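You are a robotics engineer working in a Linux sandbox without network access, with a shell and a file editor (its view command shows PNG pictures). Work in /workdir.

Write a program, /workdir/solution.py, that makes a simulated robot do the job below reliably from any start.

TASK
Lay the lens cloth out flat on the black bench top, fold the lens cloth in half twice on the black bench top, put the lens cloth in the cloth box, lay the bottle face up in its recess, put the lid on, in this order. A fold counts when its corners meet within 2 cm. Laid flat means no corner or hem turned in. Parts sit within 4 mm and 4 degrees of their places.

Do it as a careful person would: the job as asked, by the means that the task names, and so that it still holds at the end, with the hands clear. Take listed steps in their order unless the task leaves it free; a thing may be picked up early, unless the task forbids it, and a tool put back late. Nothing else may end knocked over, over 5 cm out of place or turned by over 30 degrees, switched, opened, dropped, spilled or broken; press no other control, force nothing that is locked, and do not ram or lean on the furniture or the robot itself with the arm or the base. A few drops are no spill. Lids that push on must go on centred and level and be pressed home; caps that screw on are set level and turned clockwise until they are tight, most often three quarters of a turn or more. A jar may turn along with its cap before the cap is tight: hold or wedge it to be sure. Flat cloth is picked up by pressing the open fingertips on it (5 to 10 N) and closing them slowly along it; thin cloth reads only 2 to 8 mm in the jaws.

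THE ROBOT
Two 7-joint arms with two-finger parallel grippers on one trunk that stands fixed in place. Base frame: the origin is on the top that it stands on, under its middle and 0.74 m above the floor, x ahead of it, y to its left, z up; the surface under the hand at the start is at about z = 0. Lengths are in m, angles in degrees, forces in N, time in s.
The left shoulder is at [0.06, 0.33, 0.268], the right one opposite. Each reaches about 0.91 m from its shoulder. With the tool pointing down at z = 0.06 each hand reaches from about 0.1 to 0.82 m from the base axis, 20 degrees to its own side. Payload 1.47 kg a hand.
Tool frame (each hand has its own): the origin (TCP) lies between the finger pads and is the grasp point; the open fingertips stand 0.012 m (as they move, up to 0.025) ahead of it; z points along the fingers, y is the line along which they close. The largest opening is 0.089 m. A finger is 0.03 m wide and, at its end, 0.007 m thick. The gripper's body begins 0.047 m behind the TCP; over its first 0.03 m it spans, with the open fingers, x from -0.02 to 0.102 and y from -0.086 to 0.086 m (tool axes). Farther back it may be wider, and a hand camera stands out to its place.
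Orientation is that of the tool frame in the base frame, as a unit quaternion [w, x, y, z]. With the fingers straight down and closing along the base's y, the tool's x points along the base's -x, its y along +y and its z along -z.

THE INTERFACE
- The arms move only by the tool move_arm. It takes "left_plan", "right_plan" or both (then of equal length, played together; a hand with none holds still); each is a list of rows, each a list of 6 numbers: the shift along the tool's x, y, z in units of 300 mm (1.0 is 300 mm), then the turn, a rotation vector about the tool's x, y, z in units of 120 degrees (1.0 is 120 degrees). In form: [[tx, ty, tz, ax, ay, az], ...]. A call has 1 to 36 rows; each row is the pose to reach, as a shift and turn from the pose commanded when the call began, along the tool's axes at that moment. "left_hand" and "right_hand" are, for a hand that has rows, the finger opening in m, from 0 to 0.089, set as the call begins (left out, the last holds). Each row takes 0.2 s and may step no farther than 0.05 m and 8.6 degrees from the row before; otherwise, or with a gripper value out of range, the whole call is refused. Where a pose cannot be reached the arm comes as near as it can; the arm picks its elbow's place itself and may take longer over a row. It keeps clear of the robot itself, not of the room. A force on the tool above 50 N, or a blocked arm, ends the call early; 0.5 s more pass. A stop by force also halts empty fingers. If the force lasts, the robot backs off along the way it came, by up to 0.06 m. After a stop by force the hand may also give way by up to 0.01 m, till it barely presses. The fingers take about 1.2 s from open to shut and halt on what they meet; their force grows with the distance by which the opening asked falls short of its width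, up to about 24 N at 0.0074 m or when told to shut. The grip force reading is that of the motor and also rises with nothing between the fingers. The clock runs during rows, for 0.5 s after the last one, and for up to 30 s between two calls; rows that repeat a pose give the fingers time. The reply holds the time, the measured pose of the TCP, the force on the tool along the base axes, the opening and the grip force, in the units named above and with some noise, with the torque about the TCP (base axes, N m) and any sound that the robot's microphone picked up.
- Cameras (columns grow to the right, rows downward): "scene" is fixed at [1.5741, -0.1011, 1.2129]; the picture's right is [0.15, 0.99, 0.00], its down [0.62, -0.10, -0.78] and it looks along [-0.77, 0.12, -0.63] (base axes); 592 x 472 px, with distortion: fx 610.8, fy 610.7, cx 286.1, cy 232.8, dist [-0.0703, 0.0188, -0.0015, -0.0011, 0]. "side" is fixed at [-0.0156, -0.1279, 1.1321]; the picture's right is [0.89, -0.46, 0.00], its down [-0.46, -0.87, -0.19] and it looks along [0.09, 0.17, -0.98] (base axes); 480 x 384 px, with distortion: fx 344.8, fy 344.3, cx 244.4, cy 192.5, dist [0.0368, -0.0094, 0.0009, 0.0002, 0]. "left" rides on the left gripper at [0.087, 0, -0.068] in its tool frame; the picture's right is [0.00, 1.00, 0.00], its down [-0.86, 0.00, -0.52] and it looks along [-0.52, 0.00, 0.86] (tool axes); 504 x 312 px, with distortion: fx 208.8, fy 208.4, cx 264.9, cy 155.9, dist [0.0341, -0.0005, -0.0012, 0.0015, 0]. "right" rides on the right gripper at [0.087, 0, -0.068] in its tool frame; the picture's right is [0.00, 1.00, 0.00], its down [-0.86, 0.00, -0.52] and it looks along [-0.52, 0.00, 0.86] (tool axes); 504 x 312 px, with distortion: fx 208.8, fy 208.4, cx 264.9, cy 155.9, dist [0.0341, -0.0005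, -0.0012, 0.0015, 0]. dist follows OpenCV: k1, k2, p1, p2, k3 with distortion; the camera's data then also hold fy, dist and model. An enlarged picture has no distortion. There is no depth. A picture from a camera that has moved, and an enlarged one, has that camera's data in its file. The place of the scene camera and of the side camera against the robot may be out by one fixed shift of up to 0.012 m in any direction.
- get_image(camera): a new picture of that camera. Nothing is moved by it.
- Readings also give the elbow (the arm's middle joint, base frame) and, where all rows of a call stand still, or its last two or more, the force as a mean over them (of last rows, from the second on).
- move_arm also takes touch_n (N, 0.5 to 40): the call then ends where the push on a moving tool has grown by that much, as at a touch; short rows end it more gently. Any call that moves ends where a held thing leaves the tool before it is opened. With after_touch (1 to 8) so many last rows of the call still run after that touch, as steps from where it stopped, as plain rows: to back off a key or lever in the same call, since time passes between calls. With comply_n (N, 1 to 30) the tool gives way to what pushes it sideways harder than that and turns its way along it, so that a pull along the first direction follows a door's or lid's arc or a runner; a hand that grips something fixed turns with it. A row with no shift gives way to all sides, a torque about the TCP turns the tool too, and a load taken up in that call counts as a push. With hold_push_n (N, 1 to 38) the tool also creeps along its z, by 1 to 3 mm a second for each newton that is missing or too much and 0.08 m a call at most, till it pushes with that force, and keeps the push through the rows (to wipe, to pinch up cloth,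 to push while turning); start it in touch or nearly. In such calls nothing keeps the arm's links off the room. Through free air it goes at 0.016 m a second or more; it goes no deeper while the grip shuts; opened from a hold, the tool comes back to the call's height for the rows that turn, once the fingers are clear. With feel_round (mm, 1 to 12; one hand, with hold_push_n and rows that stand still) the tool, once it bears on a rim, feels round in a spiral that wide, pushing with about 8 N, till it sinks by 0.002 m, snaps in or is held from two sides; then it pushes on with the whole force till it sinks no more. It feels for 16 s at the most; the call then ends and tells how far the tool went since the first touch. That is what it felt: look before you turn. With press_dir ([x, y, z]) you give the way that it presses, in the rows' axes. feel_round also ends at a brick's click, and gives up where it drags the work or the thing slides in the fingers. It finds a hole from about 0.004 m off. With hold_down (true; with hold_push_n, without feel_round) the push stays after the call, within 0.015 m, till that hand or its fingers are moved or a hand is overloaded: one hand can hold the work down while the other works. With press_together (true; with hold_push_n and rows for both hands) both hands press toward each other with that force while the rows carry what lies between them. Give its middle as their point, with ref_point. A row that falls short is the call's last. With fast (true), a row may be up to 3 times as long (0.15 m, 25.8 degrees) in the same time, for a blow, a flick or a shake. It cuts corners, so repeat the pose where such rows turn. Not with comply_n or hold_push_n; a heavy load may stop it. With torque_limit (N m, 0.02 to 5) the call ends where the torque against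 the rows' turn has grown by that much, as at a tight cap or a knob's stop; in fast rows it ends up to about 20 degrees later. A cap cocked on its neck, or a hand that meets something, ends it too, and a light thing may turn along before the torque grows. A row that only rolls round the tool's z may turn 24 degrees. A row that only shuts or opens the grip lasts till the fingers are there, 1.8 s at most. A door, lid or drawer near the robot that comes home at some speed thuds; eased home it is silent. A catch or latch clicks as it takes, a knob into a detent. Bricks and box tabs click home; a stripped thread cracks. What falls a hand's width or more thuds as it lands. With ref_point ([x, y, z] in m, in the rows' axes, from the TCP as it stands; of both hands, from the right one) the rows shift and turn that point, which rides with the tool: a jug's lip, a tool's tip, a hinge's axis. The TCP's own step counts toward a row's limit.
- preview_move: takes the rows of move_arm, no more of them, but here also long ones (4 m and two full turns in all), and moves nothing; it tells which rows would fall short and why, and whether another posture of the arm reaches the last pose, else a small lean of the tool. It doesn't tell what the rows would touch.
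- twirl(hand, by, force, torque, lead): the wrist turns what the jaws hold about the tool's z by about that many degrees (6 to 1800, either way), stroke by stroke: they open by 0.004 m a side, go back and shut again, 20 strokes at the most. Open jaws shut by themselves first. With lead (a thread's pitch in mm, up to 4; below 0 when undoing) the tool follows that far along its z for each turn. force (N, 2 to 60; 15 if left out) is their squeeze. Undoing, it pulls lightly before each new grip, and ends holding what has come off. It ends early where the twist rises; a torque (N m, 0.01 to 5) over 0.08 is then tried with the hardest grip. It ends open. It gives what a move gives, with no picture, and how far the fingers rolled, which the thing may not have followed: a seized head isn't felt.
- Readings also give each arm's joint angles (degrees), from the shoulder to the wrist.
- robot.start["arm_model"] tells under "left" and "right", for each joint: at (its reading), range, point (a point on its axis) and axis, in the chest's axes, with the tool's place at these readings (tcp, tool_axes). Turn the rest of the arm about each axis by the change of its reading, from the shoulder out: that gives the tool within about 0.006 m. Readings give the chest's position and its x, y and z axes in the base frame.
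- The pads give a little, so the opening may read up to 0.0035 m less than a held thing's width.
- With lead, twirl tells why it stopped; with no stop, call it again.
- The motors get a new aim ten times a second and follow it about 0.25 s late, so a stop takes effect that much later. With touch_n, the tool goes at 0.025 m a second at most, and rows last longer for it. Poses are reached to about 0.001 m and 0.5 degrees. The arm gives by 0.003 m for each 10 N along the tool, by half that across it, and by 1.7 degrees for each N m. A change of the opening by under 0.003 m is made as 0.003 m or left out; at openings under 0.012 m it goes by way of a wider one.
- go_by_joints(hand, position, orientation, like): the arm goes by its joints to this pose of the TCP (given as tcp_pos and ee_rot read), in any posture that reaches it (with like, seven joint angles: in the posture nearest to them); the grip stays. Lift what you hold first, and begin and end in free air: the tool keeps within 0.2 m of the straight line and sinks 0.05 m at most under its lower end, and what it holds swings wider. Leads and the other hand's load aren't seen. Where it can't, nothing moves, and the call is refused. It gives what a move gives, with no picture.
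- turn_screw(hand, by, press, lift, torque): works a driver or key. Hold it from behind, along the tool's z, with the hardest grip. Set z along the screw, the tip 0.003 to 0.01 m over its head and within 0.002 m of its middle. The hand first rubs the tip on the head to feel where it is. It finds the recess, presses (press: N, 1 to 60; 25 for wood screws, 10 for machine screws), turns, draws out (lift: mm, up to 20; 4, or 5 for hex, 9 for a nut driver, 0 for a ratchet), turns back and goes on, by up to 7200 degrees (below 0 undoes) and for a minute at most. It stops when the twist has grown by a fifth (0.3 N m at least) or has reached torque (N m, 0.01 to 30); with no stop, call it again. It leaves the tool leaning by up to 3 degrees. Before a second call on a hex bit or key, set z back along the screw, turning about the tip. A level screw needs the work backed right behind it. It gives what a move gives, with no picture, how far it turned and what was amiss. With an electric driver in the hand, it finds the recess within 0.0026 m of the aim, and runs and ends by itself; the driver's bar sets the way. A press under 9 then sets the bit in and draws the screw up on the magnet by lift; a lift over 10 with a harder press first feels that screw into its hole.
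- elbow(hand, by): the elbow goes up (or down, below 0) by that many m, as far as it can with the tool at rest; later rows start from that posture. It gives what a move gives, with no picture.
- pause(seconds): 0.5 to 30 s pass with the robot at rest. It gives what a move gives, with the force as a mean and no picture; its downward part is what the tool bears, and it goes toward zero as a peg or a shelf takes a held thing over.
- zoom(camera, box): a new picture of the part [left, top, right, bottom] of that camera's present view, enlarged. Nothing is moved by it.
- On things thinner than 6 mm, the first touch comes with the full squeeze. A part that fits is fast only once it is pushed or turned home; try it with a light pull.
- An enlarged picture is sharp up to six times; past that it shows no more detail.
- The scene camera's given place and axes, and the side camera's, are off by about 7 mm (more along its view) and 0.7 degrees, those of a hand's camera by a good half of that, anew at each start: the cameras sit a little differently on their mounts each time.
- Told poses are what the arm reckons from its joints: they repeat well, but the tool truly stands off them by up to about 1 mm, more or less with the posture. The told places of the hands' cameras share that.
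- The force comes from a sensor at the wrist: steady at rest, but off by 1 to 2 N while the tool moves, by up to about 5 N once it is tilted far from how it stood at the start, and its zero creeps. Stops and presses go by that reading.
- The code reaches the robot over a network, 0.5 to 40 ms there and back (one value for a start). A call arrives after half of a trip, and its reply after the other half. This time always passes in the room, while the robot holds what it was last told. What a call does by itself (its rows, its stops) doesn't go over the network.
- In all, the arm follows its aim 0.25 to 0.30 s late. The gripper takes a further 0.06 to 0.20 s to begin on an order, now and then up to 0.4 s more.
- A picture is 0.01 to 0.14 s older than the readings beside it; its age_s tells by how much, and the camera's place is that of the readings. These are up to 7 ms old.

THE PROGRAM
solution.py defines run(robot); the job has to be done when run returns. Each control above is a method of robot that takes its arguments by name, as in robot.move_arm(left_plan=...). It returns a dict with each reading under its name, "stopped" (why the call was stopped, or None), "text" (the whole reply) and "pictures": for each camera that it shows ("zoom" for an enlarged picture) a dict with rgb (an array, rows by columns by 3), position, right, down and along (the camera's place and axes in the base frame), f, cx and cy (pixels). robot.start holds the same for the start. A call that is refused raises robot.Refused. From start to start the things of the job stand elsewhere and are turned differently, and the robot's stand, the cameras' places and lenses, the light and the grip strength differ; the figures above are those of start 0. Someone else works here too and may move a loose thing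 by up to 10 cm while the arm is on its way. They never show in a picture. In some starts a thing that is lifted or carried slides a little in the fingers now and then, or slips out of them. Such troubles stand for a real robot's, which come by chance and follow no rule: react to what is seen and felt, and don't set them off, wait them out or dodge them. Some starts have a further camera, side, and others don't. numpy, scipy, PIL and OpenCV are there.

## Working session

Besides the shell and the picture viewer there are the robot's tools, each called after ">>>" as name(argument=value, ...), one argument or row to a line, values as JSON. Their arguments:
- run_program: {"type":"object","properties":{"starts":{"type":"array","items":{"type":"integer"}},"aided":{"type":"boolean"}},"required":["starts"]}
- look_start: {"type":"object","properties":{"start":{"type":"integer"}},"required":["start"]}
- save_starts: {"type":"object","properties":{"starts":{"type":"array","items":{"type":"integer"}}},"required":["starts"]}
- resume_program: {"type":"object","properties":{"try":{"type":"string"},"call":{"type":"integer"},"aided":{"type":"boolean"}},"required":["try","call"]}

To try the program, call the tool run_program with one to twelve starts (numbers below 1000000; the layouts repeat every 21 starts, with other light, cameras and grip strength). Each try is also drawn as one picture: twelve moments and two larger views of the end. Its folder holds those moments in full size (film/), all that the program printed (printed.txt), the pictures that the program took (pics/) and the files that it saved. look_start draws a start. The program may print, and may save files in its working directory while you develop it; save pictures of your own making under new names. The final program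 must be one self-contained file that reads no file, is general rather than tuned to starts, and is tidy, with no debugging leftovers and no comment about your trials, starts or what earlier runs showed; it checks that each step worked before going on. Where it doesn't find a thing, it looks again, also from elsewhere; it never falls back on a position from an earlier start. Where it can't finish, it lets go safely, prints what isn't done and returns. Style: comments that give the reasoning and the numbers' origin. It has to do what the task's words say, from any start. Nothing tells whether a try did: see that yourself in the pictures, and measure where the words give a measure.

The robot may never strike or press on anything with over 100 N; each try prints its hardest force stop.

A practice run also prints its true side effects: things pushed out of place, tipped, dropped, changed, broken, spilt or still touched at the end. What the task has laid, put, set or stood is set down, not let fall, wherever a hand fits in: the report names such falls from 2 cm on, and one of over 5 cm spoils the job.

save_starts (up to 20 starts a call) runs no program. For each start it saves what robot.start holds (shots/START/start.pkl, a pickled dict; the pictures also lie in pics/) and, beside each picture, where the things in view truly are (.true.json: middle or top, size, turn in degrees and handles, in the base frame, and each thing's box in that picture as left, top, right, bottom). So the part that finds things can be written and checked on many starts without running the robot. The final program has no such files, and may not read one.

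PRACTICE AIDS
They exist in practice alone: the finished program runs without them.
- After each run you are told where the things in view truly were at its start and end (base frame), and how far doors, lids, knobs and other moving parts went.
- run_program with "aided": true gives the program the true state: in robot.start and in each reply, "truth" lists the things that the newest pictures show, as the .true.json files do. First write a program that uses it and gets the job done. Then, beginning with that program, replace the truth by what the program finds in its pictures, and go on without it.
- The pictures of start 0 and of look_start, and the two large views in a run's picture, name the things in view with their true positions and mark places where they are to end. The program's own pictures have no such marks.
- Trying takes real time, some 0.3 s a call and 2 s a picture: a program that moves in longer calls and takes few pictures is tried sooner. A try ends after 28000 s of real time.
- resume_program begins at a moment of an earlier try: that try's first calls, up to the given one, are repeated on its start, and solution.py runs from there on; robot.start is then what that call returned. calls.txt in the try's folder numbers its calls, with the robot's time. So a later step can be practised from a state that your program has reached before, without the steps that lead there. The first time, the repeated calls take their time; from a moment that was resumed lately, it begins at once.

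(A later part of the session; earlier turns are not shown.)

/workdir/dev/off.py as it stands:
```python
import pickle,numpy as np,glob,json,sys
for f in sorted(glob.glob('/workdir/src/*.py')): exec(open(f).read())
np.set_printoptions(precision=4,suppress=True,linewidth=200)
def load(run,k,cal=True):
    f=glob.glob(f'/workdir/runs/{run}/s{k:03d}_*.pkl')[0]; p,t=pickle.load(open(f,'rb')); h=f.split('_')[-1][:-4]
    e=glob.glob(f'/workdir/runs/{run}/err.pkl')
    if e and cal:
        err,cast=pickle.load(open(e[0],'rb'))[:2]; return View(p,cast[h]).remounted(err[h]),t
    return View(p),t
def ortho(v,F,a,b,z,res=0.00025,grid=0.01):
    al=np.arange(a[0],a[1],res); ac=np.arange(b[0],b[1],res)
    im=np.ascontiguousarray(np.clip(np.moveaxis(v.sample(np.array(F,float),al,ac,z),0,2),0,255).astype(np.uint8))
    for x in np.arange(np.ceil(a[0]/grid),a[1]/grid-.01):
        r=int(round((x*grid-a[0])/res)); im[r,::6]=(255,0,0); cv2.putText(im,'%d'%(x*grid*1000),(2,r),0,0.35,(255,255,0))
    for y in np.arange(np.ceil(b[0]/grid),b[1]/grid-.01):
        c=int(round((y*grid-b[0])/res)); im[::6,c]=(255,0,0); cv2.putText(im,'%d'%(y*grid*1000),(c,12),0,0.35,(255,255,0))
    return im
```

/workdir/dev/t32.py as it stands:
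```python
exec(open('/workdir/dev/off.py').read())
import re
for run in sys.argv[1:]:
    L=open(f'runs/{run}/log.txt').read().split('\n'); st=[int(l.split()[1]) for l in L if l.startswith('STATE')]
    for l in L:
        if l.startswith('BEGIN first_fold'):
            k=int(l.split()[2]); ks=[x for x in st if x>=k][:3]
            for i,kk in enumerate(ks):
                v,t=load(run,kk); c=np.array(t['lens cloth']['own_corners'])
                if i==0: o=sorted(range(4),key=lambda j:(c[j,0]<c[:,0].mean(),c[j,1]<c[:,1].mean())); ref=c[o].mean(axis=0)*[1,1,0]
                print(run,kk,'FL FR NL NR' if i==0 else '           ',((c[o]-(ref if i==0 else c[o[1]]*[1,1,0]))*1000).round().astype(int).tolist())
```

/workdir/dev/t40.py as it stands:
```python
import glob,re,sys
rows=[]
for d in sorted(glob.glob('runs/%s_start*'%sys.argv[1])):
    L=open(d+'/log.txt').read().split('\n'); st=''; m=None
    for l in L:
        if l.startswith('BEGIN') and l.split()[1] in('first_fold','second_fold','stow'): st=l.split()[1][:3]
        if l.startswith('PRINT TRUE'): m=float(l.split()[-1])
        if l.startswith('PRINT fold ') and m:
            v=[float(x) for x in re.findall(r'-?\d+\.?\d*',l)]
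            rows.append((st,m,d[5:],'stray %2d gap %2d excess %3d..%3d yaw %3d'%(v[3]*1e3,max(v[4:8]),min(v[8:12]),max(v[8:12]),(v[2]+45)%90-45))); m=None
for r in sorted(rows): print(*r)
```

>>> run_program(
  starts=[66,67,68,69,70,71,72,73,74,75,76,77],
  aided=true,
)

```text
start 66: the program ran to its end; ended at 1701 s after 972 calls; force stops 0; side effects: lens cloth is still touched; picture: runs/063_start66/film.png
truly, at the start (base frame, m): lens cloth middle [0.309, -0.167, 0.02], its own corners [[0.348, -0.232, 0.001], [0.278, -0.173, 0.011], [0.236, -0.047, 0.001], [0.305, -0.158, 0.071]], 19% lying open; black bench top top [0.165, -0.17, 0.0], turned 90.0 degrees; cloth box top [0.343, 0.18, 0.004], turned 90.0 degrees; cleaner bottle middle [0.108, -0.567, 0.014], turned 136.0 degrees; box lid middle [0.371, -0.488, 0.019], turned -172.0 degrees; cloth box middle [0.305, 0.18, 0.025], turned 90.0 degrees
truly, at the end (base frame, m): lens cloth middle [0.346, -0.124, 0.002], its own corners [[0.505, 0.028, 0.001], [0.199, 0.027, 0.001], [0.186, -0.279, 0.006], [0.493, -0.276, 0.0]], 99% lying open; black bench top top [0.165, -0.17, 0.0], turned 90.0 degrees; cloth box top [0.343, 0.18, 0.004], turned 90.0 degrees; cleaner bottle middle [0.108, -0.567, 0.014], turned 136.0 degrees; box lid middle [0.385, -0.468, 0.019], turned -89.0 degrees; yellow test lead middle [0.373, 0.586, 0.003]; yellow lead plug middle [0.253, 0.564, 0.006], turned 90.0 degrees; yellow lead plug middle [0.253, 0.608, 0.006], turned 90.0 degrees; white test lead middle [0.373, 0.696, 0.003]; white lead plug middle [0.253, 0.674, 0.006], turned 90.0 degrees; cloth box middle [0.305, 0.18, 0.025], turned 90.0 degrees; white lead plug middle [0.253,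 0.718, 0.006], turned 90.0 degrees
moving the lid: the lid is not in the fingers | unfurl#58 way 1 1 | spread#122 draw#158 draw#169 way -1 -1 | spread#181 draw#215 way 1 1 | spread#227 draw#261 draw#272 tend#283 first_fold#293 TRUE miss 0.025 | second_fold#317 TRUE miss 0.026 | stow#354 taking up the folded cloth: not all layers are in the fingers | draw#398 TRUE miss 0.023 | folding the cloth: the fold is not neat | unfurl#414 way -1 0 | spread#515 unfurl#565 way 1 1 | spread#629 draw#666 tend#677 tease#684 tend#693 knead#702 tend#713 way 1 0 | spread#723 draw#760 draw#771 tend#782 knead#789 tend#800 tease#809 tend#818 way 1 1 | spread#828 draw#865 tend#876 tease#885 tend#895 way 1 0 | spread#905 draw#953 tend#964 tease#968 EXC SystemError('cap')

start 67: the program ran to its end; ended at 1700 s after 991 calls; force stops 0; side effects: lens cloth is still touched; picture: runs/063_start67/film.png
truly, at the start (base frame, m): lens cloth middle [0.32, 0.227, 0.02], its own corners [[0.337, 0.152, 0.001], [0.3, 0.224, 0.001], [0.263, 0.365, 0.001], [0.383, 0.222, 0.029]], 22% lying open; black bench top top [0.165, 0.18, 0.0], turned 90.0 degrees; cloth box top [0.343, 0.53, 0.004], turned 90.0 degrees; cleaner bottle middle [0.11, -0.093, 0.014], turned 126.0 degrees; box lid middle [0.317, -0.198, 0.019], turned -174.0 degrees; cloth box middle [0.305, 0.53, 0.025], turned 90.0 degrees
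truly, at the end (base frame, m): lens cloth middle [0.424, -0.049, 0.007], its own corners [[0.493, 0.022, 0.039], [0.493, 0.024, 0.004], [0.499, 0.022, 0.005], [0.488, 0.023, 0.036]], 27% lying open; black bench top top [0.165, 0.18, 0.0], turned 90.0 degrees; cloth box top [0.343, 0.53, 0.004], turned 90.0 degrees; cleaner bottle middle [0.11, -0.093, 0.014], turned 126.0 degrees; box lid middle [0.385, -0.347, 0.019], turned -90.0 degrees
unfurl#47 way 1 -1 | spread#184 draw#218 unfurl#228 way 1 -1 | spread#290 draw#327 draw#336 draw#347 tend#358 knead#360 tend#371 knead#375 tend#386 tease#388 tend#397 tease#403 tend#413 tease#419 tend#428 first_fold#436 TRUE miss 0.020 | second_fold#461 TRUE miss 0.026 | folding the cloth: the fold is not neat | draw#502 unfurl#513 unfurl#578 way 1 -1 | spread#638 draw#674 draw#685 tend#696 tease#698 tend#708 tease#710 draw#720 tend#731 tease#733 tend#742 knead#748 tend#761 knead#768 tend#781 knead#790 draw#803 tend#814 way 1 0 | spread#823 draw#859 tend#868 tease#870 tend#879 tease#881 draw#891 tend#902 tease#904 tend#913 tease#919 tend#929 first_fold#937 TRUE miss 0.007 | second_fold#962 EXC SystemError('cap')

start 68: the program ran to its end; ended at 1163 s after 734 calls; force stops 0; side effects: none; picture: runs/063_start68/film.png
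truly, at the start (base frame, m): lens cloth middle [0.212, 0.088, 0.022], its own corners [[0.271, 0.034, 0.001], [0.192, 0.08, 0.001], [0.086, 0.146, 0.001], [0.159, 0.085, 0.005]], 20% lying open; black bench top top [0.165, 0.03, 0.0], turned 90.0 degrees; cloth box top [0.343, 0.38, 0.004], turned 90.0 degrees; cleaner bottle middle [0.127, -0.17, 0.014], turned -157.0 degrees; box lid middle [0.344, -0.381, 0.019], turned -168.0 degrees; cloth box middle [0.305, 0.38, 0.025], turned 90.0 degrees
truly, at the end (base frame, m): lens cloth middle [0.346, 0.408, 0.009], its own corners [[0.425, 0.475, 0.012], [0.409, 0.478, 0.021], [0.424, 0.486, 0.005], [0.423, 0.479, 0.007]], 27% lying open; black bench top top [0.165, 0.03, 0.0], turned 90.0 degrees; cloth box top [0.344, 0.383, 0.004], turned 91.0 degrees; cleaner bottle middle [0.206, 0.382, 0.018], turned -89.0 degrees; box lid middle [0.307, 0.383, 0.061], turned -89.0 degrees; cloth box middle [0.306, 0.383, 0.025], turned 91.0 degrees
unfurl#79 way 1 0 | spread#153 draw#190 draw#201 draw#211 draw#222 tend#234 tease#242 tend#254 tease#262 tend#272 tease#280 tend#290 way 1 -1 | spread#299 draw#336 tend#347 tease#353 draw#362 tend#373 tease#379 tend#388 tease#394 tend#403 way 1 0 | spread#412 draw#449 tend#458 knead#460 draw#471 tend#482 first_fold#490 TRUE miss 0.012 | second_fold#515 TRUE miss 0.022 | stow#552 TRUE miss 0.023 | pack_bottle#581 close_box#619 moving the lid: stopped in row 8 (right hand): the held thing left the tool; the commanded pose is now the measured one | the lid is not in its seat | DONE 734 1162.7 |

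start 69: the program ran to its end; ended at 629 s after 370 calls; force stops 0; side effects: none; picture: runs/063_start69/film.png
truly, at the start (base frame, m): lens cloth middle [0.273, 0.23, 0.021], its own corners [[0.326, 0.176, 0.001], [0.271, 0.2, 0.001], [0.196, 0.344, 0.001], [0.317, 0.267, 0.006]], 19% lying open; black bench top top [0.165, 0.18, 0.0], turned 90.0 degrees; cloth box top [0.343, 0.53, 0.004], turned 90.0 degrees; cleaner bottle middle [0.152, -0.027, 0.014], turned -43.0 degrees; box lid middle [0.375, -0.14, 0.019], turned 179.0 degrees; cloth box middle [0.305, 0.53, 0.025], turned 90.0 degrees
truly, at the end (base frame, m): lens cloth middle [0.35, 0.668, 0.011], its own corners [[0.441, 0.726, 0.005], [0.432, 0.719, 0.01], [0.443, 0.718, 0.006], [0.433, 0.721, 0.007]], 25% lying open; black bench top top [0.165, 0.18, 0.0], turned 90.0 degrees; cloth box top [0.346, 0.661, 0.004], turned 73.0 degrees; cleaner bottle middle [0.205, 0.532, 0.014], turned -90.0 degrees; box lid middle [0.31, 0.673, 0.061], turned -107.0 degrees; cloth box middle [0.31, 0.672, 0.025], turned 73.0 degrees; red tape gun middle [0.302, -0.693, 0.029], turned -175.0 degrees
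moving the lid: the lid is not in the fingers | unfurl#76 way 1 -1 | spread#138 draw#173 draw#182 tend#194 first_fold#202 TRUE miss 0.009 | second_fold#227 TRUE miss 0.013 | stow#264 TRUE miss 0.013 | pack_bottle#293 close_box#330 DONE 370 628.5 |

start 70: the program ran to its end; ended at 596 s after 348 calls; force stops 0; side effects: none; picture: runs/063_start70/film.png
truly, at the start (base frame, m): lens cloth middle [0.247, -0.172, 0.018], its own corners [[0.288, -0.225, 0.001], [0.217, -0.185, 0.002], [0.144, -0.077, 0.001], [0.309, -0.113, 0.001]], 23% lying open; black bench top top [0.165, -0.17, 0.0], turned 90.0 degrees; cloth box top [0.343, 0.18, 0.004], turned 90.0 degrees; cleaner bottle middle [0.08, -0.568, 0.014], turned -36.0 degrees; box lid middle [0.346, -0.543, 0.019], turned 18.0 degrees; cloth box middle [0.305, 0.18, 0.025], turned 90.0 degrees; red tape gun middle [0.302, -1.043, 0.029], turned -175.0 degrees
truly, at the end (base frame, m): lens cloth middle [0.34, 0.202, 0.009], its own corners [[0.414, 0.267, 0.013], [0.416, 0.266, 0.012], [0.425, 0.265, 0.007], [0.419, 0.275, 0.005]], 26% lying open; black bench top top [0.165, -0.17, 0.0], turned 90.0 degrees; cloth box top [0.345, 0.18, 0.004], turned 90.0 degrees; cleaner bottle middle [0.207, 0.179, 0.018], turned 90.0 degrees; box lid middle [0.308, 0.18, 0.061], turned 90.0 degrees; yellow test lead middle [0.373, 0.586, 0.003]; yellow lead plug middle [0.253, 0.564, 0.006], turned 90.0 degrees; yellow lead plug middle [0.253, 0.608, 0.006], turned 90.0 degrees; white test lead middle [0.373, 0.696, 0.003]; white lead plug middle [0.253, 0.674, 0.006], turned 90.0 degrees; cloth box middle [0.307, 0.18, 0.025], turned 90.0 degrees; white lead plug middle [0.253,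 0.718, 0.006], turned 90.0 degrees
unfurl#34 way 1 1 | spread#96 draw#134 draw#145 tend#156 first_fold#164 TRUE miss 0.009 | second_fold#189 TRUE miss 0.025 | stow#226 TRUE miss 0.013 | pack_bottle#255 close_box#292 placing the lid: the lid is not in the fingers | DONE 347 595.7 |

start 71: the program ran to its end; ended at 955 s after 564 calls; force stops 0; side effects: none; picture: runs/063_start71/film.png
truly, at the start (base frame, m): lens cloth middle [0.247, 0.066, 0.02], its own corners [[0.284, 0.002, 0.001], [0.22, 0.058, 0.001], [0.178, 0.186, 0.001], [0.187, 0.1, 0.001]], 18% lying open; black bench top top [0.165, 0.03, 0.0], turned 90.0 degrees; cloth box top [0.343, 0.38, 0.004], turned 90.0 degrees; cleaner bottle middle [0.031, -0.193, 0.014], turned 150.0 degrees; box lid middle [0.297, -0.289, 0.019], turned 1.0 degrees; cloth box middle [0.305, 0.38, 0.025], turned 90.0 degrees
truly, at the end (base frame, m): lens cloth middle [0.344, 0.395, 0.008], its own corners [[0.422, 0.467, 0.01], [0.42, 0.469, 0.01], [0.413, 0.466, 0.025], [0.408, 0.454, 0.019]], 25% lying open; black bench top top [0.165, 0.03, 0.0], turned 90.0 degrees; cloth box top [0.341, 0.382, 0.004], turned 90.0 degrees; cleaner bottle middle [0.202, 0.381, 0.018], turned 90.0 degrees; box lid middle [0.303, 0.382, 0.061], turned 90.0 degrees; cloth box middle [0.303, 0.382, 0.025], turned 90.0 degrees; yellow test lead middle [0.373, 0.786, 0.003]; yellow lead plug middle [0.253, 0.764, 0.006], turned 90.0 degrees
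unfurl#48 way 1 -1 | spread#111 draw#149 tend#158 tease#164 tend#174 tease#180 tend#189 tease#191 tend#200 way 1 0 | spread#209 draw#245 draw#254 tend#264 tease#270 tend#279 tease#286 tend#298 tease#307 tend#319 way 1 -1 | spread#329 draw#366 tend#375 tease#379 tend#389 first_fold#397 TRUE miss 0.016 | second_fold#422 TRUE miss 0.021 | stow#459 TRUE miss 0.022 | pack_bottle#488 close_box#526 DONE 564 954.5 |

start 72: the program ran to its end; ended at 1700 s after 1176 calls; force stops 0; side effects: none; picture: runs/063_start72/film.png
truly, at the start (base frame, m): lens cloth middle [0.243, -0.029, 0.022], its own corners [[0.291, -0.098, 0.001], [0.223, -0.034, 0.001], [0.171, 0.092, 0.001], [0.174, -0.012, 0.001]], 18% lying open; black bench top top [0.165, -0.07, 0.0], turned 90.0 degrees; cloth box top [0.343, 0.28, 0.004], turned 90.0 degrees; cleaner bottle middle [0.175, -0.522, 0.014], turned -88.0 degrees; box lid middle [0.367, -0.333, 0.019], turned 13.0 degrees; red tape gun middle [0.301, -0.943, 0.029], turned -175.0 degrees; cloth box middle [0.305, 0.28, 0.025], turned 90.0 degrees
truly, at the end (base frame, m): lens cloth middle [0.323, -0.029, 0.002], its own corners [[0.18, 0.142, 0.001], [0.484, 0.102, 0.019], [0.465, -0.197, 0.007], [0.158, -0.168, 0.013]], 100% lying open; black bench top top [0.165, -0.07, 0.0], turned 90.0 degrees; cloth box top [0.343, 0.28, 0.004], turned 90.0 degrees; cleaner bottle middle [0.175, -0.522, 0.014], turned -88.0 degrees; box lid middle [0.387, -0.368, 0.019], turned 92.0 degrees
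t hand fell short of its goal | clearing the left hand: the left hand fell short of its goal | looking for the cloth: the left hand fell short of its goal | looking for the cloth: the left hand fell short of its goal | looking for the cloth: the left hand fell short of its goal | looking for the cloth: the left hand fell short of its goal | looking for the cloth: the left hand fell short of its goal | laying the cloth flat: the cloth is not to be seen | clearing the left hand: the left hand fell short of its goal | clearing the left hand: the left hand fell short of its goal | looking for the cloth: the left hand fell short of its goal | looking for the cloth: the left hand fell short of its goal | looking for the cloth: the left hand fell short of its goal | looking for the cloth: the left hand fell short of its goal | looking for the cloth: the left hand fell short of its goal | laying the cloth flat: the cloth is not to be seen | clearing the left hand: the left hand fell short of its goal | clearing the left hand: the left hand fell short of its goal | looking for the cloth: the left hand fell short of its goal | looking for the cloth: the left hand fell short of its goal | looking for the cloth: the left hand fell short of its goal | looking for the cloth: the left hand fell short of its goal | looking for the cloth: the left hand fell short of its goal | laying the cloth flat: the cloth is not to be seen | clearing the left hand: the left hand fell short of its goal | clearing the left hand: the left hand fell short of its goal | looking for the cloth: the left hand fell short of its goal | looking for the cloth: the left hand fell short of its goal | looking for the cloth: the left hand fell short of its goal | looking for the cloth: the left hand fell short of its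 goal | looking for the cloth: the left hand fell short of its goal | laying the cloth flat: the cloth is not to be seen | clearing the left hand: the left hand fell short of its goal | clearing the left hand: the left hand fell short of its goal | looking for the cloth: the left hand fell short of its goal | looking for the cloth: the left hand fell short of its goal | looking for the cloth: the left hand fell short of its goal | looking for the cloth: the left hand fell short of its goal | looking for the cloth: the left hand fell short of its goal | laying the cloth flat: the cloth is not to be seen | clearing the left hand: the left hand fell short of its goal | EXC SystemError('cap')

start 73: the program ran to its end; ended at 1701 s after 959 calls; force stops 0; side effects: none; picture: runs/063_start73/film.png
truly, at the start (base frame, m): lens cloth middle [0.189, -0.127, 0.021], its own corners [[0.215, -0.195, 0.001], [0.161, -0.121, 0.001], [0.132, 0.012, 0.001], [0.191, -0.139, 0.07]], 20% lying open; black bench top top [0.165, -0.17, 0.0], turned 90.0 degrees; cloth box top [0.343, 0.18, 0.004], turned 90.0 degrees; cleaner bottle middle [-0.013, -0.487, 0.014], turned 101.0 degrees; box lid middle [0.288, -0.511, 0.019], turned 0.0 degrees; cloth box middle [0.305, 0.18, 0.025], turned 90.0 degrees
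truly, at the end (base frame, m): lens cloth middle [0.34, 0.187, 0.01], its own corners [[0.42, 0.257, 0.013], [0.412, 0.255, 0.022], [0.414, 0.253, 0.022], [0.414, 0.26, 0.009]], 25% lying open; black bench top top [0.165, -0.17, 0.0], turned 90.0 degrees; cloth box top [0.343, 0.18, 0.004], turned 90.0 degrees; cleaner bottle middle [0.206, 0.18, 0.018], turned -90.0 degrees; box lid middle [0.348, -0.143, 0.019], turned -90.0 degrees; yellow test lead middle [0.373, 0.586, 0.003]; yellow lead plug middle [0.253, 0.608, 0.006], turned 90.0 degrees; white test lead middle [0.373, 0.696, 0.003]; cloth box middle [0.305, 0.18, 0.025], turned 90.0 degrees
unfurl#32 unfurl#114 unfurl#173 way 1 0 | spread#236 draw#272 draw#283 tend#294 first_fold#302 TRUE miss 0.009 | second_fold#327 TRUE miss 0.011 | stow#364 TRUE miss 0.023 | folding the cloth: the fold is not neat | unfurl#399 way -1 -1 | spread#483 draw#521 tend#532 knead#537 tend#548 way 1 0 | spread#558 draw#594 tend#605 knead#612 draw#623 tend#634 way 1 1 | spread#644 draw#680 draw#691 tend#702 knead#704 tend#715 tease#717 tend#727 tease#733 tend#742 tease#750 tend#759 first_fold#767 TRUE miss 0.011 | second_fold#792 TRUE miss 0.020 | stow#829 TRUE miss 0.015 | pack_bottle#858 placing the bottle: the fingers met something above the bottle | placing the bottle: stopped in row 12 (left hand): the held thing left the tool; the commanded pose is now the measured one | close_box#942 EXC SystemError('cap')

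start 74: the program ran to its end; ended at 1701 s after 1072 calls; force stops 0; side effects: none; picture: runs/063_start74/film.png
truly, at the start (base frame, m): lens cloth middle [0.225, 0.092, 0.022], its own corners [[0.242, 0.032, 0.001], [0.194, 0.084, 0.001], [0.18, 0.239, 0.003], [0.233, 0.075, 0.064]], 19% lying open; black bench top top [0.165, 0.08, 0.0], turned 90.0 degrees; cloth box top [0.343, 0.43, 0.004], turned 90.0 degrees; cleaner bottle middle [0.2, -0.237, 0.014], turned -91.0 degrees; box lid middle [0.372, -0.255, 0.019], turned 177.0 degrees; cloth box middle [0.305, 0.43, 0.025], turned 90.0 degrees
truly, at the end (base frame, m): lens cloth middle [0.335, -0.001, 0.002], its own corners [[0.468, 0.173, 0.002], [0.18, 0.119, 0.001], [0.206, -0.178, 0.001], [0.503, -0.116, 0.015]], 99% lying open; black bench top top [0.165, 0.08, 0.0], turned 90.0 degrees; cloth box top [0.343, 0.43, 0.004], turned 90.0 degrees; cleaner bottle middle [0.088, -0.173, 0.014], turned -100.0 degrees; box lid middle [0.386, -0.349, 0.019], turned 90.0 degrees; cloth box middle [0.305, 0.43, 0.025], turned 90.0 degrees
unfurl#64 way 1 -1 | spread#167 draw#203 tend#214 tease#220 draw#230 tend#241 tease#247 tend#257 tease#263 tend#273 way 1 0 | spread#282 draw#317 tend#328 tease#330 tend#340 tease#342 draw#352 tend#363 tease#365 tend#375 tease#379 tend#389 tease#393 tend#403 tease#405 tend#415 way 1 -1 | spread#425 draw#462 tend#471 tease#475 tend#484 tease#492 tend#501 tease#509 tend#520 way 1 1 | spread#532 draw#567 tend#578 knead#580 draw#593 tend#604 tease#606 tend#616 tease#618 tend#628 knead#634 tend#645 knead#653 draw#664 tend#675 knead#681 draw#692 tend#704 way 1 0 | spread#713 draw#750 tend#761 tease#763 tend#773 tease#777 tend#787 tease#789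 tend#799 tease#802 tend#812 tease#818 tend#828 tease#834 tend#844 way 1 1 | spread#853 draw#887 tend#896 tease#900 tend#910 tease#914 draw#923 tend#933 tease#937 tend#946 tease#954 tend#963 tease#971 tend#980 tease#988 tend#997 way 1 0 | spread#1006 draw#1043 draw#1052 tend#1063 EXC SystemError('cap')

start 75: the program ran to its end; ended at 1701 s after 965 calls; force stops 0; side effects: none; picture: runs/063_start75/film.png
truly, at the start (base frame, m): lens cloth middle [0.295, 0.148, 0.021], its own corners [[0.333, 0.085, 0.001], [0.269, 0.143, 0.001], [0.212, 0.264, 0.001], [0.267, 0.136, 0.031]], 18% lying open; black bench top top [0.165, 0.13, 0.0], turned 90.0 degrees; cloth box top [0.343, 0.48, 0.004], turned 90.0 degrees; cleaner bottle middle [0.118, -0.164, 0.014], turned -64.0 degrees; box lid middle [0.352, -0.137, 0.019], turned -176.0 degrees; cloth box middle [0.305, 0.48, 0.025], turned 90.0 degrees
truly, at the end (base frame, m): lens cloth middle [0.345, 0.486, 0.011], its own corners [[0.42, 0.558, 0.014], [0.408, 0.561, 0.021], [0.421, 0.566, 0.005], [0.414, 0.559, 0.008]], 24% lying open; black bench top top [0.165, 0.13, 0.0], turned 90.0 degrees; cloth box top [0.343, 0.48, 0.004], turned 90.0 degrees; cleaner bottle middle [0.206, 0.483, 0.018], turned -90.0 degrees; box lid middle [0.347, -0.02, 0.019], turned -91.0 degrees; red tape gun middle [0.302, -0.743, 0.029], turned -175.0 degrees
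moving the lid: the lid is not in the fingers | unfurl#75 way 1 -1 | spread#138 draw#173 draw#184 way -1 1 | spread#196 unfurl#233 way 1 -1 | spread#293 draw#331 draw#340 draw#351 tend#362 tease#368 tend#377 first_fold#385 TRUE miss 0.034 | folding the cloth: the fold is not neat | way -1 1 | spread#415 unfurl#455 way 1 -1 | spread#516 draw#549 draw#558 way 1 0 | spread#570 draw#602 draw#611 way -1 1 | spread#622 draw#661 way 1 -1 | spread#671 draw#705 way 1 0 | spread#715 draw#749 way 1 -1 | spread#761 draw#799 tend#808 first_fold#816 TRUE miss 0.016 | second_fold#841 TRUE miss 0.021 | stow#878 TRUE miss 0.021 | pack_bottle#907 close_box#945 EXC SystemError('cap')

start 76: the program ran to its end; ended at 623 s after 348 calls; force stops 0; side effects: none; picture: runs/063_start76/film.png
truly, at the start (base frame, m): lens cloth middle [0.237, -0.118, 0.02], its own corners [[0.249, -0.2, 0.001], [0.221, -0.121, 0.001], [0.251, 0.019, 0.001], [0.206, -0.124, 0.045]], 17% lying open; black bench top top [0.165, -0.07, 0.0], turned 90.0 degrees; cloth box top [0.343, 0.28, 0.004], turned 90.0 degrees; cleaner bottle middle [0.163, -0.485, 0.014], turned -74.0 degrees; box lid middle [0.381, -0.435, 0.019], turned 10.0 degrees; red tape gun middle [0.302, -0.943, 0.029], turned -175.0 degrees; cloth box middle [0.305, 0.28, 0.025], turned 90.0 degrees; label feeder middle [0.064, -1.096, 0.038], turned 90.0 degrees
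truly, at the end (base frame, m): lens cloth middle [0.333, 0.291, 0.008], its own corners [[0.408, 0.367, 0.005], [0.397, 0.361, 0.022], [0.409, 0.369, 0.017], [0.405, 0.365, 0.014]], 26% lying open; black bench top top [0.165, -0.07, 0.0], turned 90.0 degrees; cloth box top [0.341, 0.279, 0.004], turned 90.0 degrees; cleaner bottle middle [0.201, 0.279, 0.018], turned -90.0 degrees; box lid middle [0.303, 0.278, 0.061], turned 90.0 degrees; cloth box middle [0.303, 0.279, 0.025], turned 90.0 degrees; yellow lead plug middle [0.253, 0.664, 0.006], turned 90.0 degrees
unfurl#35 way -1 1 | spread#99 draw#137 tend#148 knead#150 tend#161 tease#164 tend#174 first_fold#183 TRUE miss 0.015 | second_fold#207 TRUE miss 0.019 | stow#244 TRUE miss 0.021 | pack_bottle#273 close_box#310 DONE 348 623.4 |

start 77: the program ran to its end; ended at 1701 s after 1023 calls; force stops 127, the hardest at 78 N; side effects: lens cloth on the floor; picture: runs/063_start77/film.png
truly, at the start (base frame, m): lens cloth middle [0.254, 0.034, 0.023], its own corners [[0.308, -0.017, 0.001], [0.246, 0.016, 0.001], [0.186, 0.137, 0.002], [0.216, 0.011, 0.029]], 19% lying open; black bench top top [0.165, 0.03, 0.0], turned 90.0 degrees; cloth box top [0.343, 0.38, 0.004], turned 90.0 degrees; cleaner bottle middle [0.072, -0.174, 0.014], turned -77.0 degrees; box lid middle [0.343, -0.341, 0.019], turned -178.0 degrees; cloth box middle [0.305, 0.38, 0.025], turned 90.0 degrees
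truly, at the end (base frame, m): lens cloth middle [0.577, -0.078, -0.728], its own corners [[0.507, -0.2, -0.739], [0.631, -0.194, -0.739], [0.693, 0.074, -0.731], [0.616, -0.031, -0.708]], 42% lying open; black bench top top [0.165, 0.03, 0.0], turned 90.0 degrees; cloth box top [0.343, 0.38, 0.004], turned 90.0 degrees; cleaner bottle middle [0.072, -0.174, 0.014], turned -77.0 degrees; box lid middle [0.383, -0.347, 0.019], turned -94.0 degrees; cloth box middle [0.305, 0.38, 0.025], turned 90.0 degrees; yellow test lead middle [0.373, 0.786, 0.003]
d one | clearing the left hand: stopped (left hand): the force on the tool passed its limit at 50 N (the readings are from after the stop); the commanded pose is now the measured one | clearing the left hand: stopped (left hand): the force on the tool passed its limit at 54 N (the readings are from after the stop); the commanded pose is now the measured one | taking the cloth: stopped (left hand): the force on the tool passed its limit at 50 N (the readings are from after the stop); the commanded pose is now the measured one | clearing the left hand: stopped (left hand): the held thing left the tool; the commanded pose is now the measured one | taking the cloth: stopped (left hand): the force on the tool passed its limit at 68 N (the readings are from after the stop); the commanded pose is now the measured one | laying the cloth flat: no tip of the cloth is in reach | looking for the cloth: the cloth is not in view | unfurl#991 taking the cloth: stopped in row 6 (left hand): the force on the tool passed its limit at 50 N (the readings are from after the stop); the commanded pose is now the measured one | clearing the left hand: stopped (left hand): the force on the tool passed its limit at 50 N (the readings are from after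 the stop); the commanded pose is now the measured one | clearing the left hand: stopped (left hand): the force on the tool passed its limit at 50 N (the readings are from after the stop); the commanded pose is now the measured one | taking the cloth: stopped (left hand): the held thing left the tool; the commanded pose is now the measured one | taking the cloth: the cloth has moved | taking the cloth: the cloth has moved | laying the cloth flat: no tip of the cloth is in reach | looking for the cloth: the cloth is not in view | unfurl#1012 taking the cloth: stopped in row 5 (left hand): the force on the tool passed its limit at 50 N (the readings are from after the stop); the commanded pose is now the measured one | clearing the left hand: stopped (left hand): the force on the tool passed its limit at 50 N (the readings are from after the stop); the commanded pose is now the measured one | clearing the left hand: stopped (left hand): the force on the tool passed its limit at 57 N (the readings are from after the stop); the commanded pose is now the measured one | taking the cloth: stopped (left hand): the held thing left the tool; the commanded pose is now the measured one | taking the cloth: the cloth has moved | EXC SystemError('cap')
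```

```bash
cd /workdir; python3 dev/t32.py $(cd runs; ls -d 063_*); python3 dev/t40.py 063
```

```text
063_start66 313 FL FR NL NR [[159, 8, 3], [146, -13, 8], [-148, 4, 1], [-157, 2, 1]]
063_start66 352             [[11, 17, 19], [0, 0, 15], [5, 10, 9], [23, -1, 4]]
063_start66 398             [[10, 18, -10], [0, 0, -7], [1, 10, -10], [16, -1, -19]]
063_start67 457 FL FR NL NR [[157, 8, 1], [151, -11, 5], [-158, 5, 5], [-149, -2, 3]]
063_start67 496             [[-4, 19, 1], [0, 0, 16], [13, 5, 2], [14, 0, 4]]
063_start67 502             [[-4, 19, 1], [0, 0, 16], [13, 5, 2], [14, 0, 4]]
063_start67 958 FL FR NL NR [[152, 1, 5], [158, -3, 5], [-156, 2, 3], [-153, -1, 2]]
063_start68 511 FL FR NL NR [[158, -4, 8], [151, -1, 17], [-157, 5, 11], [-153, 0, 3]]
063_start68 550             [[12, -9, 12], [0, 0, 17], [15, -3, 1], [9, -6, 3]]
063_start69 223 FL FR NL NR [[151, -1, 3], [160, -1, 1], [-159, 2, 3], [-153, -1, 1]]
063_start69 262             [[-8, 1, 5], [0, 0, 3], [-6, -3, 1], [-11, -6, 3]]
063_start70 185 FL FR NL NR [[158, 0, 14], [152, -6, 10], [-159, 1, 1], [-152, 5, 3]]
063_start70 224             [[6, 11, 25], [0, 0, 18], [15, 8, 2], [6, 13, 1]]
063_start71 418 FL FR NL NR [[159, 5, 18], [154, -10, 14], [-159, 0, 1], [-152, 4, 2]]
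063_start71 457             [[7, 12, 25], [0, 0, 15], [14, 10, 6], [10, 9, 4]]
063_start72 208 FL FR NL NR [[153, 1, 2], [159, -1, 1], [-157, 5, 2], [-157, -3, 1]]
063_start72 247             [[-7, 2, 5], [0, 0, 3], [-6, -1, 1], [-7, -4, 3]]
063_start72 284             [[-7, 0, 11], [0, 0, 7], [-6, 7, 5], [-6, 0, 7]]
063_start73 323 FL FR NL NR [[154, 1, 2], [159, -1, 1], [-157, 5, 6], [-155, -4, 4]]
063_start73 362             [[-5, 4, 9], [0, 0, 4], [3, 5, 1], [1, 0, 3]]
063_start73 399             [[-8, 6, 22], [0, 0, 19], [13, 12, 16], [10, 3, 16]]
063_start73 788 FL FR NL NR [[156, 0, 14], [153, -1, 12], [-152, 3, 5], [-159, -4, 10]]
063_start73 827             [[3, -1, 24], [0, 0, 23], [-1, -3, 6], [3, -6, 5]]
063_start75 406 FL FR NL NR [[148, 15, 1], [157, -18, 1], [-152, 8, 11], [-155, -6, 4]]
063_start75 414             [[-9, 33, 1], [0, 0, 1], [-309, 26, 11], [-312, 12, 4]]
063_start75 455             [[35, -1, 1], [0, 0, 3], [13, 305, 12], [14, 309, 1]]
063_start75 837 FL FR NL NR [[147, 5, 6], [159, -6, 1], [-155, 3, 21], [-151, -3, 10]]
063_start75 876             [[-14, 7, 18], [0, 0, 11], [-3, 2, 1], [-10, -3, 3]]
063_start76 203 FL FR NL NR [[153, 2, 11], [158, 3, 4], [-156, -4, 21], [-157, -1, 6]]
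063_start76 242             [[-8, -5, 19], [0, 0, 14], [-4, -11, 1], [-9, -6, 9]]
fir 0.007 063_start67 stray  4 gap  8 excess   2..  7 yaw   0
fir 0.008 063_start72 stray  5 gap  8 excess   2..  8 yaw   0
fir 0.009 063_start69 stray  5 gap  7 excess   3..  9 yaw   0
fir 0.009 063_start70 stray  3 gap  5 excess   1..  8 yaw   0
fir 0.009 063_start73 stray  6 gap 10 excess   2..  9 yaw   0
fir 0.011 063_start73 stray  5 gap  9 excess   2..  5 yaw   0
fir 0.012 063_start68 stray  4 gap  7 excess   1..  9 yaw   0
fir 0.015 063_start76 stray  4 gap  7 excess   4..  9 yaw   0
fir 0.016 063_start71 stray  4 gap  6 excess   1..  8 yaw   0
fir 0.016 063_start75 stray  8 gap 13 excess   1..  9 yaw   0
fir 0.02 063_start67 stray  7 gap 10 excess  -3..  6 yaw   0
fir 0.025 063_start66 stray  6 gap  9 excess  -1..  7 yaw   0
fir 0.034 063_start75 stray 12 gap 15 excess  -2..  7 yaw   0
sec 0.008 063_start72 stray  3 gap  6 excess   4..  8 yaw   1
sec 0.011 063_start73 stray  4 gap  7 excess   1..  6 yaw   0
sec 0.013 063_start69 stray  3 gap  5 excess   4..  8 yaw   0
sec 0.019 063_start76 stray  3 gap  6 excess   4..  9 yaw   2
sec 0.02 063_start73 stray  2 gap  4 excess  -8..  9 yaw   2
sec 0.021 063_start71 stray  2 gap  5 excess   3..  7 yaw   0
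sec 0.021 063_start75 stray  5 gap  7 excess   1..  8 yaw   0
sec 0.022 063_start68 stray  3 gap  4 excess   3..  6 yaw  -4
sec 0.025 063_start70 stray  5 gap  7 excess   3..  5 yaw  -1
sec 0.026 063_start66 stray 12 gap 11 excess   3..  7 yaw   0
sec 0.026 063_start67 stray 10 gap 14 excess   1.. 13 yaw   0
sto 0.009 063_start72 stray 10 gap  7 excess -21..  8 yaw  -5
sto 0.013 063_start69 stray  4 gap  5 excess -13..  6 yaw   0
sto 0.013 063_start70 stray  5 gap  7 excess  -6..  7 yaw  -3
sto 0.015 063_start73 stray  3 gap  4 excess  -2..  5 yaw   0
sto 0.021 063_start75 stray  5 gap  7 excess  -5..  5 yaw  -1
sto 0.021 063_start76 stray  2 gap  2 excess   0..  4 yaw   1
sto 0.022 063_start71 stray  1 gap  2 excess  -1..  1 yaw  -1
sto 0.023 063_start66 stray 14 gap 12 excess   3..  9 yaw   0
sto 0.023 063_start68 stray  2 gap  4 excess  -5..  2 yaw   0
sto 0.023 063_start73 stray 18 gap 24 excess  -5..  6 yaw   1
```

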